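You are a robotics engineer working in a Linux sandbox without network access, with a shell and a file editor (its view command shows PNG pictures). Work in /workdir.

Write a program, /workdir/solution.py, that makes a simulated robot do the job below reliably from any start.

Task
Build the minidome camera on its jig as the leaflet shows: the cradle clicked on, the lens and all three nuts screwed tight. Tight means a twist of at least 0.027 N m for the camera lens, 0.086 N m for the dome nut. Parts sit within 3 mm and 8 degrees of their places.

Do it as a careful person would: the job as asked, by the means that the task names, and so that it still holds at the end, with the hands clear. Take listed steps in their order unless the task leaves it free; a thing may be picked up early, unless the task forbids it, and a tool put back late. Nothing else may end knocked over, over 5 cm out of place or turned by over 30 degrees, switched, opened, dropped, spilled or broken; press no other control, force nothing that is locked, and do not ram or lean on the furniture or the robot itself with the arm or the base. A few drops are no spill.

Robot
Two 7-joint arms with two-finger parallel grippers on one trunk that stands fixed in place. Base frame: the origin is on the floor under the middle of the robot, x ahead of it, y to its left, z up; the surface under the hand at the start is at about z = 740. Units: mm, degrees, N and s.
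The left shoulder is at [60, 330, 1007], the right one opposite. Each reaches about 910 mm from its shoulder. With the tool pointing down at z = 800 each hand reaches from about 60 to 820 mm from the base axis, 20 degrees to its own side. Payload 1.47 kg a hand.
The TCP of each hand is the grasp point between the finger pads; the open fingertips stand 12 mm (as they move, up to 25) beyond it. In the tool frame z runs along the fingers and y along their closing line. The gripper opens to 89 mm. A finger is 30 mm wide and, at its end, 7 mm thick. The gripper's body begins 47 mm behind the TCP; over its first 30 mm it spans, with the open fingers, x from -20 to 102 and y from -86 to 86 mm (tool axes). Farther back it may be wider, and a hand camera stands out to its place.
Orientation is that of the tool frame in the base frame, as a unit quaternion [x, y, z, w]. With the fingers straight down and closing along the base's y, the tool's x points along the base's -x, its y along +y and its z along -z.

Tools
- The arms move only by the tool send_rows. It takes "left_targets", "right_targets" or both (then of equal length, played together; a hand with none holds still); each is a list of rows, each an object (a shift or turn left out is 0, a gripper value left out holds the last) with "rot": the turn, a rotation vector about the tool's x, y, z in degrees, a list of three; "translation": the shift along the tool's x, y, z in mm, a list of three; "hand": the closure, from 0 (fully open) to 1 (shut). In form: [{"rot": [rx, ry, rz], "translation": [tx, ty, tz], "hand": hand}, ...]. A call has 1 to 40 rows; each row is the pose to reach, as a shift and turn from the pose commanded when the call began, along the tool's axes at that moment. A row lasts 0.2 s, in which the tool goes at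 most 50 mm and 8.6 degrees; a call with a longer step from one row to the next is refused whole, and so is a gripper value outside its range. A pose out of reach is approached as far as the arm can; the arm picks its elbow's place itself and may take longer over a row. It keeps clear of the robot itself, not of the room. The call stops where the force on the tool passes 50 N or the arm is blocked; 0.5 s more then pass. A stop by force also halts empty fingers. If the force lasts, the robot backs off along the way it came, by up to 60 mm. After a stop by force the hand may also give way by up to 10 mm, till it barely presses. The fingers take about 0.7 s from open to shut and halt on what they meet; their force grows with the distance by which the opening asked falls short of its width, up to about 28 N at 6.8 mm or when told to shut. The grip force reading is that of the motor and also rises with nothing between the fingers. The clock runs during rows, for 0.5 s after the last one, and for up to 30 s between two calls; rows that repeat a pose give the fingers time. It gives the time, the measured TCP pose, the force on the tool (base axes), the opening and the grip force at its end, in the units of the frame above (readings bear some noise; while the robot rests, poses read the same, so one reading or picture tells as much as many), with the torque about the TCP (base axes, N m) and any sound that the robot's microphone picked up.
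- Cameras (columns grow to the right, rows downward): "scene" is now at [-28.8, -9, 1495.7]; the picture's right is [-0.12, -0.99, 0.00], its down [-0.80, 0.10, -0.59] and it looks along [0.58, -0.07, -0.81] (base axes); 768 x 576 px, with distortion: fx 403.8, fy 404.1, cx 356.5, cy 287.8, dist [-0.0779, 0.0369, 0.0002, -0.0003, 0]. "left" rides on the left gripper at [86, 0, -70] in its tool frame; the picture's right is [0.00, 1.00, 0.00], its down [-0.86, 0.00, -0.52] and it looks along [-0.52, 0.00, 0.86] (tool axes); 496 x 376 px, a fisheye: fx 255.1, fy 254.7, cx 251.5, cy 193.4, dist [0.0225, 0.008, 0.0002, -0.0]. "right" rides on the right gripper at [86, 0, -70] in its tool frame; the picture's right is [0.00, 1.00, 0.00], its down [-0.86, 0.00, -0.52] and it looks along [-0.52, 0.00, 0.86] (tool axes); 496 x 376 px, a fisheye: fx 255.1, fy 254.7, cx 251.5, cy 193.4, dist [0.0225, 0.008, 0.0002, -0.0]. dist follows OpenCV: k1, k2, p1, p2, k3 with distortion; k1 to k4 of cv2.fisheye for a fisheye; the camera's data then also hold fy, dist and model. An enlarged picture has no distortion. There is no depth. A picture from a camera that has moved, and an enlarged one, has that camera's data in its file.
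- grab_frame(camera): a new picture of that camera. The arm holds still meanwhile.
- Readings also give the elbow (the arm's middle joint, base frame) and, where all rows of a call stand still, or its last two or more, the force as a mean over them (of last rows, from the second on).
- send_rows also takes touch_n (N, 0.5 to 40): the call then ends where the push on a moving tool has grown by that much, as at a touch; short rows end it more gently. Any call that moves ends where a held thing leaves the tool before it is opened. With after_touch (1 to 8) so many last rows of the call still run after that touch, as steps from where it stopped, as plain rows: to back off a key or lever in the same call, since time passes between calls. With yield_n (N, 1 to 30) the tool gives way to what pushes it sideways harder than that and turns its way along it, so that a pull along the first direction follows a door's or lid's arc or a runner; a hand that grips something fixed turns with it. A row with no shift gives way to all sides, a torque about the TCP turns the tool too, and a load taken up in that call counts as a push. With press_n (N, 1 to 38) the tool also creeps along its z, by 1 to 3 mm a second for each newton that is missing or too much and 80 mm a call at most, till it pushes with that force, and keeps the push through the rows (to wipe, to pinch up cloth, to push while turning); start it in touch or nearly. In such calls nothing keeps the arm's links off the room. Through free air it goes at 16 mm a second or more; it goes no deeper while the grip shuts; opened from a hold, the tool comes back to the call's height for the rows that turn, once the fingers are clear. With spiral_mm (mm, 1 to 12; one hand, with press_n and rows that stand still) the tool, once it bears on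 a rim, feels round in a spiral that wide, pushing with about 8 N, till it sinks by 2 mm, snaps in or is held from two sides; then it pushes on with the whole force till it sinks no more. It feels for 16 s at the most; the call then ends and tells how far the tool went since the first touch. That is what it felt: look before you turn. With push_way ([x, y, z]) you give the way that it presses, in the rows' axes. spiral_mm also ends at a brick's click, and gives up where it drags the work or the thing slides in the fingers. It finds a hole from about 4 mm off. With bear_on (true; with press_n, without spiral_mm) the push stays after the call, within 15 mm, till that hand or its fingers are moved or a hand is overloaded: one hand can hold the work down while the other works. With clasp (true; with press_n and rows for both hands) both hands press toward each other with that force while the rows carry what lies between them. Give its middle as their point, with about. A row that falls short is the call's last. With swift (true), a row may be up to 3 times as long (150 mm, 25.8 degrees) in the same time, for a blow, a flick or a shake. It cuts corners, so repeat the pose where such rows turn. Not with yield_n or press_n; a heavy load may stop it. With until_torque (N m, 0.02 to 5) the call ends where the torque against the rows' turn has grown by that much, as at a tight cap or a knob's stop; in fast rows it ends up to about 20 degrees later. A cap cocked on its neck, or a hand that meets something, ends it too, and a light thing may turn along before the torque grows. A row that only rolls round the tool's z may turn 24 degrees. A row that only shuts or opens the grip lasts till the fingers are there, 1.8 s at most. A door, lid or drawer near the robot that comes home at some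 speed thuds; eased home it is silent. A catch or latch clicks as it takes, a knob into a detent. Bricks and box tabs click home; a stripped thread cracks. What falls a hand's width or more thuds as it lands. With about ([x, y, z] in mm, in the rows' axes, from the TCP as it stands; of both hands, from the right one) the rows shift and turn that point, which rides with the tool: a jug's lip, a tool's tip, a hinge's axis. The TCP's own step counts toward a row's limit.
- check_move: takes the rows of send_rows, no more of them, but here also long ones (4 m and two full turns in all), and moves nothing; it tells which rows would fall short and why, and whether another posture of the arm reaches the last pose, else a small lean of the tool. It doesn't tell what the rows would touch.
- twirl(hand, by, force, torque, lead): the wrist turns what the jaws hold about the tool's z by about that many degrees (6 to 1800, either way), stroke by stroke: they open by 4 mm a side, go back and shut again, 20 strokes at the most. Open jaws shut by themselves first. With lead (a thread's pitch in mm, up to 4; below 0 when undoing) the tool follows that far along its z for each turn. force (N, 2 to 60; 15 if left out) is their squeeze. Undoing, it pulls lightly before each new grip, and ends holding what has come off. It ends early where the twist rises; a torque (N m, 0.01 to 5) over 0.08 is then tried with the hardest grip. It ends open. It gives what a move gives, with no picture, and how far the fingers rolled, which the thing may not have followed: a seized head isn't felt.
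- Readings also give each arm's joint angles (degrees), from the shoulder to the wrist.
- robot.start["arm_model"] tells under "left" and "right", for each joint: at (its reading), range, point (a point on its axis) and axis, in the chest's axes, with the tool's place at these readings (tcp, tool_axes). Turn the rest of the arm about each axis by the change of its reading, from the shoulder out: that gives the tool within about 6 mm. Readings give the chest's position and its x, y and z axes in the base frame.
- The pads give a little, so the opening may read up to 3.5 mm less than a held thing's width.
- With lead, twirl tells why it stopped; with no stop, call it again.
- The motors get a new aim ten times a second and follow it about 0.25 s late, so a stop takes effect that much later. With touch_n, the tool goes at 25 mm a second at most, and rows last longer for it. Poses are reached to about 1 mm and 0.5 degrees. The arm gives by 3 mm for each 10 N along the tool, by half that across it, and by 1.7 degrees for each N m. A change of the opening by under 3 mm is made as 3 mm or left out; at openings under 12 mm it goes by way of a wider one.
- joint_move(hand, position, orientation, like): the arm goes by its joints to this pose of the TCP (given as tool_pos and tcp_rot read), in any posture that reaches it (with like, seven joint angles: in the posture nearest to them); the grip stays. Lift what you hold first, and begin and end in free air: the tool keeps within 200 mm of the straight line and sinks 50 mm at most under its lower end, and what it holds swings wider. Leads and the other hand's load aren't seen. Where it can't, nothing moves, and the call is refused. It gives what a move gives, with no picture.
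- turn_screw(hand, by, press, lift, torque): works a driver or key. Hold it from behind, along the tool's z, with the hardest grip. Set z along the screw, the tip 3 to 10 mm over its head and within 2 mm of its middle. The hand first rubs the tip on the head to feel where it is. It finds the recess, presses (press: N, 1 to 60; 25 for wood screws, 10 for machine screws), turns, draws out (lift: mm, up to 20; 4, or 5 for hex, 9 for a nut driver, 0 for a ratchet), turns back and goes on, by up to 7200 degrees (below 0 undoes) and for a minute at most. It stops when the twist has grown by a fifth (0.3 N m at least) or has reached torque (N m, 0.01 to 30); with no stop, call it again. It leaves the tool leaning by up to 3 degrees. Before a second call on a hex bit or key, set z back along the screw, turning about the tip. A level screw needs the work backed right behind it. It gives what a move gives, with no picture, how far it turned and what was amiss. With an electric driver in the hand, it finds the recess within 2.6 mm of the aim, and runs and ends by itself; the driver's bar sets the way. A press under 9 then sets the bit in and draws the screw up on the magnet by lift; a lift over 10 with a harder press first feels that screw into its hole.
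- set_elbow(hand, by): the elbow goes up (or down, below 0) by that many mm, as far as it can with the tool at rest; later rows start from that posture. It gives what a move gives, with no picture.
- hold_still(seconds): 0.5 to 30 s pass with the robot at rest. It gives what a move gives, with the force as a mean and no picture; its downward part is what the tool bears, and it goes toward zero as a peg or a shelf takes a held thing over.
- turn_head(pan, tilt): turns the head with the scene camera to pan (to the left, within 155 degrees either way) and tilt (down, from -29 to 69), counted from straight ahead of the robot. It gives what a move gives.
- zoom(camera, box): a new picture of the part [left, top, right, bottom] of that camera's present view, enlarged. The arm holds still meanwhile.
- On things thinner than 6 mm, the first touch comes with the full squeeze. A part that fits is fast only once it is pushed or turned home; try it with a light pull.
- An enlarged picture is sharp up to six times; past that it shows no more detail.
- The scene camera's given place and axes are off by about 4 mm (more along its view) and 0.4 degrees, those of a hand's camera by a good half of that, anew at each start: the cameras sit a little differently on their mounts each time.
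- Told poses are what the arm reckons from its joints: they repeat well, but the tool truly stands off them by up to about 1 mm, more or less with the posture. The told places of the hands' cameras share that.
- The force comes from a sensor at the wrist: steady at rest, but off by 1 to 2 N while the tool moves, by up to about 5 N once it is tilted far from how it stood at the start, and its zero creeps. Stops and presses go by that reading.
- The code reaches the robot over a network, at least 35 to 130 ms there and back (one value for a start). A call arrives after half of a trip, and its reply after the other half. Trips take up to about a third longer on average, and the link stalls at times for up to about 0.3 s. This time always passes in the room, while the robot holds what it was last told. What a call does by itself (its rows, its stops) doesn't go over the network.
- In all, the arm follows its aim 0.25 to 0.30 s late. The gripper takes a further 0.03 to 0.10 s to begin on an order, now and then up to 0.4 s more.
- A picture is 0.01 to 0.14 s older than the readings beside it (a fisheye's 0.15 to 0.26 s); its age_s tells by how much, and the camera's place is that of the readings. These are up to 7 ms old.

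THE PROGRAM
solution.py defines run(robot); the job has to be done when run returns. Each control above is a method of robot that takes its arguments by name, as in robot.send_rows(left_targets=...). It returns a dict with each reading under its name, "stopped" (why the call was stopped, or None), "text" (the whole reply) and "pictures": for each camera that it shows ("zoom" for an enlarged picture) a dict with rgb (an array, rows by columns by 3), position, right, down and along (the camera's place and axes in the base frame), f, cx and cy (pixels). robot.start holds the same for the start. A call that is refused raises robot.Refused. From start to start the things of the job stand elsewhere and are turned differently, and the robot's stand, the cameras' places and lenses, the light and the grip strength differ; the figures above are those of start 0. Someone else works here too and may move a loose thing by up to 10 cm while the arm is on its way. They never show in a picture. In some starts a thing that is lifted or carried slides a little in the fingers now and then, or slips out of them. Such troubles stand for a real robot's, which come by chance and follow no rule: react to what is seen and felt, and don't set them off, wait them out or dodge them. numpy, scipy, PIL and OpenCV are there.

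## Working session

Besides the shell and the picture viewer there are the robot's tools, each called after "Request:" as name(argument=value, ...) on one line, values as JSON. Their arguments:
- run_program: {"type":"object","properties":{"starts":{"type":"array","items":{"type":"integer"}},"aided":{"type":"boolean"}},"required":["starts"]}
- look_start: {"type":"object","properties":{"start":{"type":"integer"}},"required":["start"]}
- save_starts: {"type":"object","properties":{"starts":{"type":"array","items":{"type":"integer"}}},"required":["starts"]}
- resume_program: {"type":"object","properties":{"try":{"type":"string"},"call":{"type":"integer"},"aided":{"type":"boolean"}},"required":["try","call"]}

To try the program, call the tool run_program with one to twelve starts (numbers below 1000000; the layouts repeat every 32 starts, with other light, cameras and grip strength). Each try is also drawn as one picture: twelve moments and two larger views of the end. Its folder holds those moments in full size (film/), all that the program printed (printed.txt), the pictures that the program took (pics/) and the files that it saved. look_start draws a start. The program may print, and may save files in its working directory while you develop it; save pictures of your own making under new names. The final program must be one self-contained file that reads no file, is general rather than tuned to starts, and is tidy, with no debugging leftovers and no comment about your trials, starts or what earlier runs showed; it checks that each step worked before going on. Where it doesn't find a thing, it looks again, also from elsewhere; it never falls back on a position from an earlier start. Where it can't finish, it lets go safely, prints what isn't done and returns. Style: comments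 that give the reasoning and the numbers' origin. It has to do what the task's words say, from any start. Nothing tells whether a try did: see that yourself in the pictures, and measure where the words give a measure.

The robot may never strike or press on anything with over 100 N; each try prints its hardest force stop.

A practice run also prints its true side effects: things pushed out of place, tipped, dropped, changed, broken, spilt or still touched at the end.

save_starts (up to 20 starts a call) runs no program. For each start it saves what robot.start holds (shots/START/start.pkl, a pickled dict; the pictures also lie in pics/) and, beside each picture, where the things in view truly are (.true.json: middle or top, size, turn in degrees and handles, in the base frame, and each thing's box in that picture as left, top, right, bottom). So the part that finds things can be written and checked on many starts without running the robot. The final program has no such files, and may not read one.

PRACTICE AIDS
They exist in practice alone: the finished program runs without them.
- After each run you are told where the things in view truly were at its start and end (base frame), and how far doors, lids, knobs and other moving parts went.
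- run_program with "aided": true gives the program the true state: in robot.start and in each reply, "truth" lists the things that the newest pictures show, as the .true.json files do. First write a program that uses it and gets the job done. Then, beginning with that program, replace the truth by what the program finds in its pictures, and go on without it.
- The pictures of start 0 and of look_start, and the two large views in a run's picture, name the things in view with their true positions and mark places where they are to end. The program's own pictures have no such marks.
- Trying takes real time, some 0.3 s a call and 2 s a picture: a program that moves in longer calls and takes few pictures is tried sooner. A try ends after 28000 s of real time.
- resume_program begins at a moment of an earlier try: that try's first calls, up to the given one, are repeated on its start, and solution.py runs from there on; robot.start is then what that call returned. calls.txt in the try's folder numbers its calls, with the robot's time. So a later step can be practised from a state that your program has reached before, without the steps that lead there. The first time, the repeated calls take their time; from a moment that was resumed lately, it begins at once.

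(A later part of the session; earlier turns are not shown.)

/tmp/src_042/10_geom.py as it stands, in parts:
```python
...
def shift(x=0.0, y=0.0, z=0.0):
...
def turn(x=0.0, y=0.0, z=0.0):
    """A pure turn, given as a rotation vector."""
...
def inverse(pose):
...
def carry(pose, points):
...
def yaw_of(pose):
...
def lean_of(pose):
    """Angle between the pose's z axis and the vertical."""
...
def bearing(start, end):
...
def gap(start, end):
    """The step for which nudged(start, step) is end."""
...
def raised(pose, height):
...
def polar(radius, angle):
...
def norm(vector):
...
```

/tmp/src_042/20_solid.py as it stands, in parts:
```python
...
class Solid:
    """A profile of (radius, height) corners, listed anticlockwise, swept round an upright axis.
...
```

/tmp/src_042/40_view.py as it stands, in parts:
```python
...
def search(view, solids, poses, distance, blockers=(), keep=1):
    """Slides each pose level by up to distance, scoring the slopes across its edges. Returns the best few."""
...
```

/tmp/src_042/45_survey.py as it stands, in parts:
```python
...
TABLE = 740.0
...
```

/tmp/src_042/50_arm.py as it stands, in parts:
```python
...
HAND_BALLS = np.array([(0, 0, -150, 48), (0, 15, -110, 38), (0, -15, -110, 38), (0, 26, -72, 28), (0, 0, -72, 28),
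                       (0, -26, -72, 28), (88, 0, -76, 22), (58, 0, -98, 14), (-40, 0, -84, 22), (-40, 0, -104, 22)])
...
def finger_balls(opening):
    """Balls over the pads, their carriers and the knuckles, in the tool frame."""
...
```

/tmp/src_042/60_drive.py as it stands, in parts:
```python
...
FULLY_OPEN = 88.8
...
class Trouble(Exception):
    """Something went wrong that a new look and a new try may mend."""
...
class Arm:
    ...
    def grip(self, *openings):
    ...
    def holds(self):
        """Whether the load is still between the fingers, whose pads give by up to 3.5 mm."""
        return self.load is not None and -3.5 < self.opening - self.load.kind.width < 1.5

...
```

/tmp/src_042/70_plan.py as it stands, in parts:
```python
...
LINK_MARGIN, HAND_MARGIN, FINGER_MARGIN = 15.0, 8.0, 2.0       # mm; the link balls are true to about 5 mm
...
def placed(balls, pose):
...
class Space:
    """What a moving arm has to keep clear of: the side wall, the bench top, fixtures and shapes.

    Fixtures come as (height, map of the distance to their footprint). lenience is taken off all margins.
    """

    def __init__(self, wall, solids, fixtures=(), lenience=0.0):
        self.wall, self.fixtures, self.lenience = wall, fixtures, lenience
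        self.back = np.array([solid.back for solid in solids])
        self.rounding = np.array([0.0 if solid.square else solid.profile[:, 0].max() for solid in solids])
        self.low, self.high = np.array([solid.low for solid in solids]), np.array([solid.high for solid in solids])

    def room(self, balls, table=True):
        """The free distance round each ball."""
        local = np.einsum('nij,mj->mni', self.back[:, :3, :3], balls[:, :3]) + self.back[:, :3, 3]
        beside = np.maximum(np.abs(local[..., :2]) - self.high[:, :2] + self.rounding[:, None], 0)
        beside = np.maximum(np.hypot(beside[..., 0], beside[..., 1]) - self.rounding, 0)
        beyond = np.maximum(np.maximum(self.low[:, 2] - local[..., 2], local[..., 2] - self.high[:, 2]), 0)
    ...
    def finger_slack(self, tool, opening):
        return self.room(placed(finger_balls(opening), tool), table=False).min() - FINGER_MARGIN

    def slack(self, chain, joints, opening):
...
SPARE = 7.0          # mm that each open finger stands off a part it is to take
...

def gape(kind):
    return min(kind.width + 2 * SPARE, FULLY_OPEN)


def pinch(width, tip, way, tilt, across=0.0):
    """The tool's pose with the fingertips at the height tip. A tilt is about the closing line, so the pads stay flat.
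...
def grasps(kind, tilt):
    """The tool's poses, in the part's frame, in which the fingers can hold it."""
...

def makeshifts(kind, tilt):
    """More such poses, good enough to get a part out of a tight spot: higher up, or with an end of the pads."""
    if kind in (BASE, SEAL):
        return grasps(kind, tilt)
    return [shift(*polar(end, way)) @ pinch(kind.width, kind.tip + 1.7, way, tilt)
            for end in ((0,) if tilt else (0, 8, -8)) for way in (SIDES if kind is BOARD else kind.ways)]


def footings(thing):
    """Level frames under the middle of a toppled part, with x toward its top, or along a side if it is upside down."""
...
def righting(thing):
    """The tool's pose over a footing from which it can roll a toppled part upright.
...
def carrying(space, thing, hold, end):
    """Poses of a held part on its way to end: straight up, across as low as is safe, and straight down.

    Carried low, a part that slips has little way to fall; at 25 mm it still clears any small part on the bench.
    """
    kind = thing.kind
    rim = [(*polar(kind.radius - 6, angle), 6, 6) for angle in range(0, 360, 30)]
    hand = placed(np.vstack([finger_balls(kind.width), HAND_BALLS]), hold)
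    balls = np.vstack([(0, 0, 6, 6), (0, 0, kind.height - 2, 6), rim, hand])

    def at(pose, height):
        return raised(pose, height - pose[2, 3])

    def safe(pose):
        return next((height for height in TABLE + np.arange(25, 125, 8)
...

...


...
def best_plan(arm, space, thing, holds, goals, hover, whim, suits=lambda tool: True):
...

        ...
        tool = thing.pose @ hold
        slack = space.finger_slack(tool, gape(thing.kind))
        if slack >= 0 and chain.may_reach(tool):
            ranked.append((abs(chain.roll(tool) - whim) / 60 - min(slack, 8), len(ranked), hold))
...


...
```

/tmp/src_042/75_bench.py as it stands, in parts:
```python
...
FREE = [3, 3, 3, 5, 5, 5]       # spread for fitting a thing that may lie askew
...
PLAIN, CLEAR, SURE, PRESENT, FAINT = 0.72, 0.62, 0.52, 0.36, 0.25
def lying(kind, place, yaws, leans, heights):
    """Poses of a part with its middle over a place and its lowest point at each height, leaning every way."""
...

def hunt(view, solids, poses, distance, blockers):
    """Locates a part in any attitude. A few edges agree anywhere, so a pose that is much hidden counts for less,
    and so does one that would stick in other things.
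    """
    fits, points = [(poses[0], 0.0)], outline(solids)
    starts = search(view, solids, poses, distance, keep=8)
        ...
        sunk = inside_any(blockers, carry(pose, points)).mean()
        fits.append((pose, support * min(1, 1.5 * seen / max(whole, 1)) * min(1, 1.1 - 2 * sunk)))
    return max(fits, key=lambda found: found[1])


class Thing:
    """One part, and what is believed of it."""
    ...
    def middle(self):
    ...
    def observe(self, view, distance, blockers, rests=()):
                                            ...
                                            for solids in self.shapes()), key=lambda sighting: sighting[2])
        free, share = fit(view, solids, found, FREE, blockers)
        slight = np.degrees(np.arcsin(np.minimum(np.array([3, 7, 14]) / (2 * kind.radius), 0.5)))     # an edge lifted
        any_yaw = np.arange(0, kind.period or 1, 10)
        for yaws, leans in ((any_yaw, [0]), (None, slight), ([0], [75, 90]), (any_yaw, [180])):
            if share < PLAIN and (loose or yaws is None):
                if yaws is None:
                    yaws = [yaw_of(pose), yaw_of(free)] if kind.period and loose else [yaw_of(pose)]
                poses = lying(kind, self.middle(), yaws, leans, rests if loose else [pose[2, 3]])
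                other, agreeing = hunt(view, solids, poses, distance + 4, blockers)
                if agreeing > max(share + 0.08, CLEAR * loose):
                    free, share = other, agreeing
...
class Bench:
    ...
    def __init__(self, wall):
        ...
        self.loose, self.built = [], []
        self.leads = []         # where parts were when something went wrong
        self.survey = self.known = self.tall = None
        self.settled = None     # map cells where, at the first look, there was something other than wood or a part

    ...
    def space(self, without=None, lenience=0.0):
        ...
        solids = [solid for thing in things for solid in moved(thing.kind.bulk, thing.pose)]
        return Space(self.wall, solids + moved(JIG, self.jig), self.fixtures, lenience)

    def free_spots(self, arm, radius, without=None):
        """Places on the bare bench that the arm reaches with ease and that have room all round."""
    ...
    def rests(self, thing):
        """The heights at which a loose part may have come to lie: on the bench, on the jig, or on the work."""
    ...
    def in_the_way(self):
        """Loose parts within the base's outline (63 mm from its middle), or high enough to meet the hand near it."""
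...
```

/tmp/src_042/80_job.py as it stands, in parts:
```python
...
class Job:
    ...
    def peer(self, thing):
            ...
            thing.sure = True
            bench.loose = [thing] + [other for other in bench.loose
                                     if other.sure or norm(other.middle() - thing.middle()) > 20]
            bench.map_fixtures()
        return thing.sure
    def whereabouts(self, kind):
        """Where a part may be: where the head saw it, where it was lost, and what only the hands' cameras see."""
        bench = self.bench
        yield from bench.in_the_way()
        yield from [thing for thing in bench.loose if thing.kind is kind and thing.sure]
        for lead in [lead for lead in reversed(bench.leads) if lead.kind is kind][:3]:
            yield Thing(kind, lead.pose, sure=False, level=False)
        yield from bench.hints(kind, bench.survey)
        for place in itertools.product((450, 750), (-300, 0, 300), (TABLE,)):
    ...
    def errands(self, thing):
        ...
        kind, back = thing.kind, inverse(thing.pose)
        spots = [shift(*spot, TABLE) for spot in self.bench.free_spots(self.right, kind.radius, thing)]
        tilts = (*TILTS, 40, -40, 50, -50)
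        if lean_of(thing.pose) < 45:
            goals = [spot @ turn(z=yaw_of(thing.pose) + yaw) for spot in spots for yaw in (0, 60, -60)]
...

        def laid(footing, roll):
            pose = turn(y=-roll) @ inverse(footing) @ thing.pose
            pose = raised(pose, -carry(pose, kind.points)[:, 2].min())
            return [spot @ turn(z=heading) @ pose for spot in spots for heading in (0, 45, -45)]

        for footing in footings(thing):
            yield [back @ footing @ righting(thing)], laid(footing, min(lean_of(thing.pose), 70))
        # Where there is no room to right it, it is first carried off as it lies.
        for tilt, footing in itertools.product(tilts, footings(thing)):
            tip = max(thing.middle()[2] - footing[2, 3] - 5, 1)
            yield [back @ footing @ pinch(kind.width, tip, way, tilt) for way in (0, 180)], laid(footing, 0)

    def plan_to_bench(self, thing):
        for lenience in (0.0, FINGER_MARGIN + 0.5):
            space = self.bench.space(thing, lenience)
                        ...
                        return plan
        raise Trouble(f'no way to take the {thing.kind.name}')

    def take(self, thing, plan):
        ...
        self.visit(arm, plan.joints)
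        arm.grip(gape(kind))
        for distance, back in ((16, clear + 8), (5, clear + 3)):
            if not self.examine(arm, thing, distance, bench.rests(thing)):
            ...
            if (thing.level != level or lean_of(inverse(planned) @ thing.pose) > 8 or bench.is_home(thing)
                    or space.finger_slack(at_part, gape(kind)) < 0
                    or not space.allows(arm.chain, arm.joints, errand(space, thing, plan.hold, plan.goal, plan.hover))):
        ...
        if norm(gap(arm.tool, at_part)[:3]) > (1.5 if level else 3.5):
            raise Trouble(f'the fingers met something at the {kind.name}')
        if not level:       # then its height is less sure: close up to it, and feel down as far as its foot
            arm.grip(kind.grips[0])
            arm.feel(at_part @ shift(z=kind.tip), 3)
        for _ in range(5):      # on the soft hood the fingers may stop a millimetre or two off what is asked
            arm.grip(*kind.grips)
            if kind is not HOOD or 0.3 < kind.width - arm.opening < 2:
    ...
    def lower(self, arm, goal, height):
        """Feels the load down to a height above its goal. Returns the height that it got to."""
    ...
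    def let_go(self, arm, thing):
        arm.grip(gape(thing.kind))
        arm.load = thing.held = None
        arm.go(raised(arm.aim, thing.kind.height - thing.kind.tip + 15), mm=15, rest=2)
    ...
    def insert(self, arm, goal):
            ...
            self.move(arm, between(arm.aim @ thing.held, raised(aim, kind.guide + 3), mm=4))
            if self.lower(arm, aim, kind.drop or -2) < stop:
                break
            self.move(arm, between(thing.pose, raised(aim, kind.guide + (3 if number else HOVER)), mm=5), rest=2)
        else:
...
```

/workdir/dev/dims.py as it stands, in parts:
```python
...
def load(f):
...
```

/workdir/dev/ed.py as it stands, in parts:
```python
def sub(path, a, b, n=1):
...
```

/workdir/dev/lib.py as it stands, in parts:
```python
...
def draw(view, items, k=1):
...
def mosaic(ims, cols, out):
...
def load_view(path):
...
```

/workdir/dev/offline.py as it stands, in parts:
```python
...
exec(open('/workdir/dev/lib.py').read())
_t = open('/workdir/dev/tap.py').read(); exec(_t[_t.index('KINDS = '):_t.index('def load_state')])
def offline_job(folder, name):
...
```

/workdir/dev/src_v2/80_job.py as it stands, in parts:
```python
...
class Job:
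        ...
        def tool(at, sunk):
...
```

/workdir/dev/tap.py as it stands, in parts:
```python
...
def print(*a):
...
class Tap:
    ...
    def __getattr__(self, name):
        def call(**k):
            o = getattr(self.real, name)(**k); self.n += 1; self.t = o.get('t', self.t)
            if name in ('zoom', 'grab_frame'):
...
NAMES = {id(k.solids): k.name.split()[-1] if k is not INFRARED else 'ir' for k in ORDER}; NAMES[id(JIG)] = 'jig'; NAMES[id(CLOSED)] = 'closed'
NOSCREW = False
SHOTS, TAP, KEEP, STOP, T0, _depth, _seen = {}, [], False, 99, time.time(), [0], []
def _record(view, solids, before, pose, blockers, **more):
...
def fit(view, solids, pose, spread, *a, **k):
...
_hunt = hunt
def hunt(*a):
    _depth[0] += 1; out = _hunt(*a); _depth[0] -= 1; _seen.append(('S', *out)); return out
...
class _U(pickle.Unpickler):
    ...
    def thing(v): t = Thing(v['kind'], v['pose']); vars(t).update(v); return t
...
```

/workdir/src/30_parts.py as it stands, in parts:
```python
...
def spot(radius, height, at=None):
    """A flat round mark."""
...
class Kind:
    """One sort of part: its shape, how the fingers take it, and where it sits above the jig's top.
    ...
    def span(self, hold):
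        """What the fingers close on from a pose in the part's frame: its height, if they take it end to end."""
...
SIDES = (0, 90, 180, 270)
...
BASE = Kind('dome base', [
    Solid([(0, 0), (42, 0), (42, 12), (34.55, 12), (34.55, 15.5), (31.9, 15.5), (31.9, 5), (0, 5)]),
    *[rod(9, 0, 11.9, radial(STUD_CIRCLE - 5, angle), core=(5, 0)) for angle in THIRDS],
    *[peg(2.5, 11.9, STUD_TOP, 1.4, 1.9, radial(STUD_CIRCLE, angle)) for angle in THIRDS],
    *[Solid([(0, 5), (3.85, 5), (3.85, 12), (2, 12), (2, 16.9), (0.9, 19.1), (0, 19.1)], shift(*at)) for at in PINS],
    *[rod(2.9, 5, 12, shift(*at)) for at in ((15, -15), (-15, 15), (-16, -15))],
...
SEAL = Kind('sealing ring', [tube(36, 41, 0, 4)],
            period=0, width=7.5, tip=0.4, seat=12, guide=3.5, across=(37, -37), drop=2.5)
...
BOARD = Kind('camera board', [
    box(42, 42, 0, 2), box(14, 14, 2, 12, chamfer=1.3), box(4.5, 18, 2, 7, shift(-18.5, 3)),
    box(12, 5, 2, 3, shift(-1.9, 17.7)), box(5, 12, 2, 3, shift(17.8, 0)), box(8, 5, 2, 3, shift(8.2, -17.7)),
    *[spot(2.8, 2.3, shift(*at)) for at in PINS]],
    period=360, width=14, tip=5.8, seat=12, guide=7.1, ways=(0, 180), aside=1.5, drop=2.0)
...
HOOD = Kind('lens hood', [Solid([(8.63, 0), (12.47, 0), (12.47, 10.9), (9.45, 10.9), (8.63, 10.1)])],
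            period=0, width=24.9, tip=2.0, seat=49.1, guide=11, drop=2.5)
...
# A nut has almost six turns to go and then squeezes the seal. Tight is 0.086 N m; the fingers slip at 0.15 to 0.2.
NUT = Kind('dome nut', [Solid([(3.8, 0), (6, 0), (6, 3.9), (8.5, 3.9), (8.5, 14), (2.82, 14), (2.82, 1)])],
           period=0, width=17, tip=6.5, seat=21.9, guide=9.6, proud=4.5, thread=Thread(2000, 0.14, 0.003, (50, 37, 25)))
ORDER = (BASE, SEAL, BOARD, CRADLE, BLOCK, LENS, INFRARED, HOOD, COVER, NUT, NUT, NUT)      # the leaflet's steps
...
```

```bash
cd /workdir && cat > /tmp/e2.py <<'E'
exec(open('dev/ed.py').read())
sub('src/30_parts.py', """NUT = Kind('dome nut', [Solid([(3.8, 0), (6, 0), (6, 3.9), (8.5, 3.9), (8.5, 14), (2.82, 14), (2.82, 1)])],""", """NUT = Kind('dome nut', [Solid([(3.52, 0), (6, 0), (6, 3.9), (8.5, 3.9), (8.5, 14), (2.82, 14), (2.82, 0.8)])],""")
# drive
sub('src/60_drive.py', """        return self.load is not None and -3.5 < self.opening - self.load.kind.width < 1.5""",
"""        return self.load is not None and -3.5 < self.opening - self.load.kind.span(inverse(self.load.held)) < 1.5""")
# plan
sub('src/70_plan.py', """    Fixtures come as (height, map of the distance to their footprint). lenience is taken off all margins.
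    \"\"\"

    def __init__(self, wall, solids, fixtures=(), lenience=0.0):
        self.wall, self.fixtures, self.lenience = wall, fixtures, lenience
""", """    Fixtures come as (height, map of the distance to their footprint). lenience is taken off all margins.
    barred lists poses of the tool that the fingers could not get to, whatever the model says.
    \"\"\"

    def __init__(self, wall, solids, fixtures=(), lenience=0.0, barred=()):
        self.wall, self.fixtures, self.lenience, self.barred = wall, fixtures, lenience, barred
""")
sub('src/70_plan.py', """        return self.room(placed(finger_balls(opening), tool), table=False).min() - FINGER_MARGIN
""", """        \"\"\"The same for the fingers at a part, where they may come right down to the bench.\"\"\"
        balls = placed(finger_balls(opening), tool)
        if (balls[:, 2] - balls[:, 3]).min() < TABLE - 0.5 - self.lenience:
            return -1.0
        for pose in self.barred:
            if norm(gap(pose, tool)[:3]) < 6 and abs(pose[:3, 1] @ tool[:3, 1]) > 0.95:
                return -1.0
        return self.room(balls, table=False).min() - FINGER_MARGIN
""")
sub('src/70_plan.py', """def gape(kind):
    return min(kind.width + 2 * SPARE, FULLY_OPEN)
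""", """def gape(kind, hold):
    return min(kind.span(hold) + 2 * SPARE, FULLY_OPEN)


def grips(kind, hold):
    \"\"\"The openings by which the fingers close; coming at full speed, they would flick a light part away.\"\"\"
    width = kind.span(hold)
    return (width + 3.1, width - 1.1) if kind is HOOD else (width + 2, width - 2, 0)
""")
sub('src/70_plan.py', """def makeshifts(kind, tilt):
    \"\"\"More such poses, good enough to get a part out of a tight spot: higher up, or with an end of the pads.\"\"\"
    if kind in (BASE, SEAL):
        return grasps(kind, tilt)
    return [shift(*polar(end, way)) @ pinch(kind.width, kind.tip + 1.7, way, tilt)
            for end in ((0,) if tilt else (0, 8, -8)) for way in (SIDES if kind is BOARD else kind.ways)]
""", """def pinches(kind, tip, ways, tilt):
    \"\"\"Poses good enough to get a part out of a tight spot: where the hand leans little, an end of the pads will do.\"\"\"
    return [shift(*polar(end, way)) @ pinch(kind.width, tip, way, tilt)
            for end in ((0, 8, -8) if abs(tilt) < 10 else (0,)) for way in ways]


def makeshifts(kind, tilt):
    \"\"\"Such poses for an upright part, a little higher up than its proper ones.\"\"\"
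    if kind in (BASE, SEAL):
        return []
    return pinches(kind, kind.tip + 1.7, SIDES if kind is BOARD else kind.ways, tilt)
""")
sub('src/70_plan.py', """finger_balls(kind.width), HAND_BALLS""", """finger_balls(kind.span(hold)), HAND_BALLS""")
sub('src/70_plan.py', """gape(thing.kind))
        if slack""", """gape(thing.kind, hold))
        if slack""")
# bench
sub('src/75_bench.py', """def hunt(view, solids, poses, distance, blockers):
    \"\"\"Locates a part in any attitude. A few edges agree anywhere, so a pose that is much hidden counts for less,
    and so does one that would stick in other things.
    \"\"\"
""", """def afloat(kind, pose):
    \"\"\"How far a fit is to be believed: 1, or less if it is sunk in the bench by more than a camera's 2 mm.\"\"\"
    return np.clip(1 + (carry(pose, kind.points)[:, 2].min() - TABLE + 2) / 6, 0.5, 1)


def hunt(view, kind, solids, poses, distance, blockers):
    \"\"\"Locates a part in any attitude. A few edges agree anywhere, so a pose that is much hidden counts for less,
    and so does one that would stick in other things.
    \"\"\"
""")
sub('src/75_bench.py', """        fits.append((pose, support * min(1, 1.5 * seen / max(whole, 1)) * min(1, 1.1 - 2 * sunk)))""",
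"""        fits.append((pose, support * min(1, 1.5 * seen / max(whole, 1)) * min(1, 1.1 - 2 * sunk) * afloat(kind, pose)))""")
sub('src/75_bench.py', """        free, share = fit(view, solids, found, FREE, blockers)
""", """        free, share = fit(view, solids, found, FREE, blockers)
        support, share = support * afloat(kind, found), share * afloat(kind, free)
""")
sub('src/75_bench.py', """        for yaws, leans in ((any_yaw, [0]), (None, slight), ([0], [75, 90]), (any_yaw, [180])):
            if share < PLAIN and (loose or yaws is None):
                if yaws is None:
                    yaws = [yaw_of(pose), yaw_of(free)] if kind.period and loose else [yaw_of(pose)]
                poses = lying(kind, self.middle(), yaws, leans, rests if loose else [pose[2, 3]])
                other, agreeing = hunt(view, solids, poses, distance + 4, blockers)
""", """        attitudes = ((any_yaw, [0]), (None, slight), ([0], [75, 90]), (any_yaw, [180]))
        # Among many heights the likeliest two, the bench and the jig, would be lost; they get a round of their own.
        for heights, (yaws, leans) in itertools.product((rests[:2] if loose else [pose[2, 3]], rests[2:]), attitudes):
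            if share < PLAIN and len(heights) and (loose or yaws is None):
                if yaws is None:
                    yaws = [yaw_of(pose), yaw_of(free)] if kind.period and loose else [yaw_of(pose)]
                poses = lying(kind, self.middle(), yaws, leans, heights)
                other, agreeing = hunt(view, kind, solids, poses, distance + 4, blockers)
""")
sub('src/75_bench.py', """        self.leads = []         # where parts were when something went wrong
""", """        self.leads = []         # where parts were when something went wrong
        self.barred = []        # poses on the way to which the fingers met something
""")
sub('src/75_bench.py', """self.fixtures, lenience)
""", """self.fixtures, lenience, self.barred)
""")
# job
sub('src/80_job.py', """        \"\"\"Where a part may be: where the head saw it, where it was lost, and what only the hands' cameras see.\"\"\"
        bench = self.bench
        yield from bench.in_the_way()
        yield from [thing for thing in bench.loose if thing.kind is kind and thing.sure]
        for lead in [lead for lead in reversed(bench.leads) if lead.kind is kind][:3]:
            yield Thing(kind, lead.pose, sure=False, level=False)
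""", """        \"\"\"Where a part may be: where one was lost, where the head saw it, and what only the hands' cameras see.\"\"\"
        bench = self.bench
        yield from bench.in_the_way()
        seen = [thing for thing in bench.loose if thing.kind is kind and thing.sure]
        if len(seen) < ORDER[len(bench.built):].count(kind):      # a missing nut may well be in the way of the others
            for lead in [lead for lead in reversed(bench.leads) if lead.kind is kind][:3]:
                yield Thing(kind, lead.pose, sure=False, level=False)
        yield from seen
""")
sub('src/80_job.py', """            bench.loose = [thing] + [other for other in bench.loose
                                     if other.sure or norm(other.middle() - thing.middle()) > 20]
""", """            bench.loose = [thing] + [other for other in bench.loose
                                     if norm(other.middle() - thing.middle()) > (10 if other.sure else 20)]
""")
sub('src/80_job.py', """        spots = [shift(*spot, TABLE) for spot in self.bench.free_spots(self.right, kind.radius, thing)]
""", """        spots = [shift(*spot, TABLE) for spot in self.bench.free_spots(self.right, kind.radius, thing)
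                 if norm(spot - thing.middle()[:2]) > 30]
""")
sub('src/80_job.py', """        def laid(footing, roll):
            pose = turn(y=-roll) @ inverse(footing) @ thing.pose
            pose = raised(pose, -carry(pose, kind.points)[:, 2].min())
            return [spot @ turn(z=heading) @ pose for spot in spots for heading in (0, 45, -45)]

        for footing in footings(thing):
            yield [back @ footing @ righting(thing)], laid(footing, min(lean_of(thing.pose), 70))
        # Where there is no room to right it, it is first carried off as it lies.
        for tilt, footing in itertools.product(tilts, footings(thing)):
            tip = max(thing.middle()[2] - footing[2, 3] - 5, 1)
            yield [back @ footing @ pinch(kind.width, tip, way, tilt) for way in (0, 180)], laid(footing, 0)
""", """        def laid(footing, roll):
            pose = turn(y=-roll) @ inverse(footing) @ thing.pose
            pose = raised(pose, -carry(pose, kind.points)[:, 2].min())
            return [spot @ turn(z=heading) @ pose for spot in spots for heading in (0, 45, -45)]

        for footing in footings(thing):
            yield [back @ footing @ righting(thing)], laid(footing, min(lean_of(thing.pose), 70))
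        # Where it cannot be righted, it is first carried as it lies to where a hand that leans away still reaches it.
        spots = [spot for spot in spots if norm(spot[:2, 3] - self.right.chain.shoulder[:2]) < 570]
        ways = SIDES if kind.height > 12 else (0, 180)      # end to end, a low part gives the fingers too little
        for tilt, footing in itertools.product(tilts, footings(thing)):
            tip = max(thing.middle()[2] - footing[2, 3] - 5, 1)
            yield [back @ footing @ hold for hold in pinches(kind, tip, ways, tilt)], laid(footing, 0)
""")
sub('src/80_job.py', """        raise Trouble(f'no way to take the {thing.kind.name}')""", """        self.bench.barred.clear()
        raise Trouble(f'no way to take the {thing.kind.name}')""")
sub('src/80_job.py', """        arm.grip(gape(kind))
""", """        arm.grip(gape(kind, plan.hold))
""")
sub('src/80_job.py', """space.finger_slack(at_part, gape(kind)) < 0""", """space.finger_slack(at_part, gape(kind, plan.hold)) < 0""")
sub('src/80_job.py', """            raise Trouble(f'the fingers met something at the {kind.name}')
        if not level:       # then its height is less sure: close up to it, and feel down as far as its foot
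            arm.grip(kind.grips[0])
""", """            bench.barred.append(at_part)
            raise Trouble(f'the fingers met something at the {kind.name}')
        if not level:       # then its height is less sure: close up to it, and feel down as far as its foot
            arm.grip(grips(kind, plan.hold)[0])
""")
sub('src/80_job.py', """arm.grip(*kind.grips)""", """arm.grip(*grips(kind, plan.hold))""")
sub('src/80_job.py', """        arm.grip(gape(thing.kind))
""", """        arm.grip(gape(thing.kind, inverse(thing.held)))
""")
sub('src/80_job.py', """            if self.lower(arm, aim, kind.drop or -2) < stop:
                break
""", """            height = self.lower(arm, aim, kind.drop or -2)
            if kind is NUT and height < kind.proud - 3.5:
                raise Trouble('the dome nut meets no thread, as if it were upside down')
            if height < stop:
                break
""")
sub('dev/tap.py', "def hunt(*a):", "def hunt(*a):")
sub('dev/tap.py', """            o = getattr(self.real, name)(**k);""", """            if time.time() - T0 > LIMIT: raise Enough
            o = getattr(self.real, name)(**k);""")
sub('dev/tap.py', "NOSCREW = False\n", "NOSCREW, LIMIT = False, 3000\n")
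E
python3 /tmp/e2.py; grep -n "gape\|grips" src/*.py; python3 dev/t_observe.py '042_start47/v5[2-9]*' loose -a;  python3 dev/t_observe.py '042_start32/v51*' loose -a
```

```text
src/70_plan.py:108:def gape(kind, hold):
src/70_plan.py:112:def grips(kind, hold):
src/70_plan.py:211:        slack = space.finger_slack(tool, gape(thing.kind, hold))
src/80_job.py:214:        """Looks twice on the way down, and grips. Returns False if what it sees calls for another plan."""
src/80_job.py:219:        arm.grip(gape(kind, plan.hold))
src/80_job.py:225:                    or space.finger_slack(at_part, gape(kind, plan.hold)) < 0
src/80_job.py:236:            arm.grip(grips(kind, plan.hold)[0])
src/80_job.py:239:            arm.grip(*grips(kind, plan.hold))
src/80_job.py:279:        arm.grip(gape(thing.kind, inverse(thing.held)))
042_start47/v523_nut       loose ok  ASKEW 179.2 [ 2.79  0.17 14.11] sup 0.73 (was 0.52, lean 0.0) 1.9s
042_start47/v525_nut       loose ok  ASKEW 178.8 [-0.39  1.76 14.17] sup 0.68 (was 0.34, lean 0.0) 2.0s
042_start47/v541_nut       loose ok  ASKEW 172.3 [ 0.94  0.54 14.99] sup 0.81 (was 0.66, lean 4.5) 8.3s
042_start47/v543_nut       loose MISS ASKEW  0.0 [0. 0. 0.] sup 0.25 (was 0.46, lean 41.0) 7.7s
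042_start47/v559_nut       loose MISS level [0. 0. 0.] sup 0.23 (was 0.59, lean 68.9) 3.7s
042_start47/v574_nut       loose ok  ASKEW  0.0 [-0.06 -1.78  0.  ] sup 0.52 (was 0.92, lean 91.0) 5.6s
042_start47/v577_nut       loose ok  ASKEW  0.9 [ 0.05 -0.27 -0.14] sup 0.85 (was 0.85, lean 0.9) 0.3s
042_start47/v579_nut       loose ok  ASKEW  0.1 [-0.46 -0.22 -0.02] sup 0.49 (was 0.49, lean 0.1) 0.4s
042_start47/v598_nut       loose ok  ASKEW  1.1 [ 0.71  0.18 -0.11] sup 0.81 (was 0.81, lean 1.1) 0.3s
042_start32/v5106_nut      loose ok  ASKEW  0.3 [ 0.68 -0.03  0.04] sup 0.95 (was 0.95, lean 0.3) 0.2s
042_start32/v5109_nut      loose ok  ASKEW  0.2 [-0.17 -0.17 -0.05] sup 0.88 (was 0.88, lean 0.2) 0.1s
042_start32/v5111_nut      loose ok  ASKEW  0.1 [-0.19 -0.15 -0.02] sup 0.84 (was 0.84, lean 0.1) 0.2s
042_start32/v511_nut       loose ok  ASKEW 90.1 [-0.16 -6.53  8.47] sup 0.70 (was 0.54, lean 110.4) 8.7s
042_start32/v5137_nut      loose ok  ASKEW  0.3 [ 0.91 -0.01  0.05] sup 0.95 (was 0.95, lean 0.3) 0.1s
042_start32/v5140_nut      loose ok  ASKEW  0.2 [-0.07  0.01 -0.06] sup 0.88 (was 0.88, lean 0.2) 0.1s
042_start32/v5142_nut      loose ok  ASKEW  0.1 [ 0.47 -0.05 -0.02] sup 0.85 (was 0.85, lean 0.1) 0.2s
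042_start32/v5168_nut      loose ok  ASKEW  0.3 [0.3  0.02 0.04] sup 0.96 (was 0.96, lean 0.3) 0.1s
042_start32/v5171_nut      loose ok  ASKEW  0.2 [-0.   -0.12 -0.06] sup 0.88 (was 0.88, lean 0.2) 0.1s
042_start32/v5173_nut      loose ok  ASKEW  0.1 [-0.43 -0.06  0.  ] sup 0.86 (was 0.86, lean 0.1) 0.1s
```

```bash
cd /workdir && cat > /tmp/d3.py <<'E'
__file__='/workdir/dev/lib.py'
exec(open('dev/lib.py').read())
ims=[]
for f in ('042_start47/v559','042_start47/v574','042_start32/v511','042_start47/v543'):
    v,d,bl=load_view('runs/%s_nut.pkl'%f)
    t=Thing(NUT,d['before']); print(f,d['distance'],d['rests'],t.middle())
    for h in ([740],[752],[740,752]):
        poses=lying(NUT,t.middle(),[0],[75,90],h)
        st=search(v,NUT.solids,poses,d['distance']+4,keep=8)
        print(h,[('%.0f,%.0f,%.0f l%.0f h%.0f %.2f'%(*s[:3,3],lean_of(s),bearing((0,0),s[:2,2]),fit(v,NUT.solids,s,FREE,bl)[1])) for s in st])
        p,s=hunt(v,NUT,NUT.solids,poses,d['distance']+4,bl); print('   ',p[:3,3],lean_of(p),s)
    ims+= [draw(v,[(NUT.solids,p,bl)])]
mosaic(ims,2,'pics/a.png')
E
python3 /tmp/d3.py
```

```text
042_start47/v559 16 [740. 752.] [743.38  26.74 747.  ]
[740] ['739,27,748 l90 h105 0.36', '742,33,748 l90 h-90 0.39', '742,15,747 l75 h90 0.42', '746,15,747 l75 h105 0.37', '744,20,747 l75 h105 0.38', '741,22,748 l90 h90 0.45', '742,20,747 l75 h90 0.47', '740,31,748 l90 h-75 0.39']
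    [744.7   20.34 753.14] 75.20455361525221 0.4715909090909091
[752] ['735,32,759 l75 h180 0.35', '743,27,760 l90 h105 0.37', '735,26,759 l75 h180 0.32', '750,15,759 l75 h105 0.43', '735,23,759 l75 h180 0.28', '735,20,759 l75 h180 0.30', '735,28,759 l75 h180 0.30', '746,33,760 l90 h-90 0.35']
    [748.74  14.33 758.62] 77.2361697747083 0.42857142857142855
[740, 752] ['735,32,759 l75 h180 0.58', '739,27,748 l90 h105 0.36', '743,28,760 l90 h105 0.37', '735,25,759 l75 h180 0.50', '746,33,760 l90 h-90 0.45', '735,23,759 l75 h180 0.38', '742,33,748 l90 h-90 0.39', '742,15,747 l75 h90 0.42']
    [742.38  30.84 780.83] 68.91268588535003 0.5838150289017341
042_start47/v574 40 [740. 752.] [743.38  26.74 747.  ]
[740] ['730,21,748 l90 h180 0.55', '730,26,748 l90 h180 0.46', '730,24,748 l90 h180 0.37', '730,33,748 l90 h180 0.37', '730,-4,748 l90 h180 0.49', '743,33,748 l90 h-90 0.60', '730,-1,748 l90 h180 0.53', '730,3,748 l90 h180 0.39']
    [741.38  33.73 742.2 ] 99.96070064085691 0.30092592592592593
[752] ['732,25,760 l90 h180 0.30', '740,21,760 l90 h90 0.45', '732,20,760 l90 h180 0.45', '732,32,760 l90 h180 0.40', '743,32,760 l90 h-90 0.55', '732,-5,760 l90 h180 0.32', '732,4,760 l90 h180 0.37', '732,0,760 l90 h180 0.52']
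    [742.99  32.66 755.63] 87.99165338394664 0.5454545454545454
[740, 752] ['730,21,748 l90 h180 0.55', '730,26,748 l90 h180 0.46', '730,24,748 l90 h180 0.37', '730,33,748 l90 h180 0.37', '730,-4,748 l90 h180 0.49', '743,33,748 l90 h-90 0.60', '730,-1,748 l90 h180 0.53', '730,3,748 l90 h180 0.39']
    [741.38  33.73 742.2 ] 99.96070064085691 0.30092592592592593
042_start32/v511 16 [740. 752. 760. 768. 776. 784. 792. 800. 808. 816. 824.] [701.52 -90.53 759.  ]
[740] ['697,-85,747 l75 h165 0.31', '697,-88,747 l75 h165 0.32', '702,-87,747 l75 h165 0.31', '704,-97,748 l90 h75 0.40', '697,-88,747 l75 h180 0.23', '709,-90,747 l75 h165 0.37', '714,-92,747 l75 h165 0.32', '707,-89,747 l75 h165 0.35']
    [705.8  -97.91 752.92] 81.54005701145779 0.4
[752] ['703,-88,759 l75 h165 0.30', '702,-90,759 l75 h165 0.33', '708,-100,760 l90 h75 0.46', '702,-97,760 l90 h75 0.72', '706,-89,759 l75 h165 0.32', '709,-85,760 l90 h-105 0.48', '707,-99,760 l90 h60 0.62', '713,-87,760 l90 h-105 0.48']
    [701.59 -97.19 761.08] 90.06367195398023 0.7244897959183674
[740, 752] ['697,-85,747 l75 h165 0.31', '697,-88,747 l75 h165 0.32', '702,-87,759 l75 h165 0.33', '702,-87,747 l75 h165 0.31', '701,-90,759 l75 h165 0.31', '708,-100,760 l90 h75 0.46', '704,-97,748 l90 h75 0.40', '702,-97,760 l90 h75 0.71']
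    [701.59 -97.19 761.07] 90.07544177944347 0.7142857142857143
042_start47/v543 5 [740. 752. 760. 768. 776. 784. 792. 800. 808. 816. 824.] [622.34   6.01 782.97]
[740] ['623,8,747 l75 h150 0.00', '610,15,747 l75 h-30 0.00', '611,16,747 l75 h-45 0.00', '610,17,748 l90 h-45 0.00', '612,17,748 l90 h-60 0.00', '610,15,748 l90 h-30 0.00', '623,8,747 l75 h135 0.00', '609,12,748 l90 h-15 0.00']
    [615.58   6.01 747.15] 75.0 0.0
[752] ['608,9,759 l75 h-30 0.61', '609,14,760 l90 h-45 0.59', '611,13,759 l75 h-45 0.00', '613,17,760 l90 h-60 0.00', '617,20,760 l90 h-75 0.00', '616,5,759 l75 h-30 0.00', '609,10,759 l75 h-45 0.52', '623,11,759 l75 h-90 0.00']
    [607.98   6.33 759.81] 74.52198902061853 0.06428414327607876
[740, 752] ['623,8,747 l75 h150 0.00', '610,15,747 l75 h-30 0.00', '611,16,747 l75 h-45 0.00', '610,17,748 l90 h-45 0.00', '612,17,748 l90 h-60 0.00', '610,15,748 l90 h-30 0.00', '623,8,747 l75 h135 0.00', '609,12,748 l90 h-15 0.00']
    [615.58   6.01 747.15] 75.0 0.0
```

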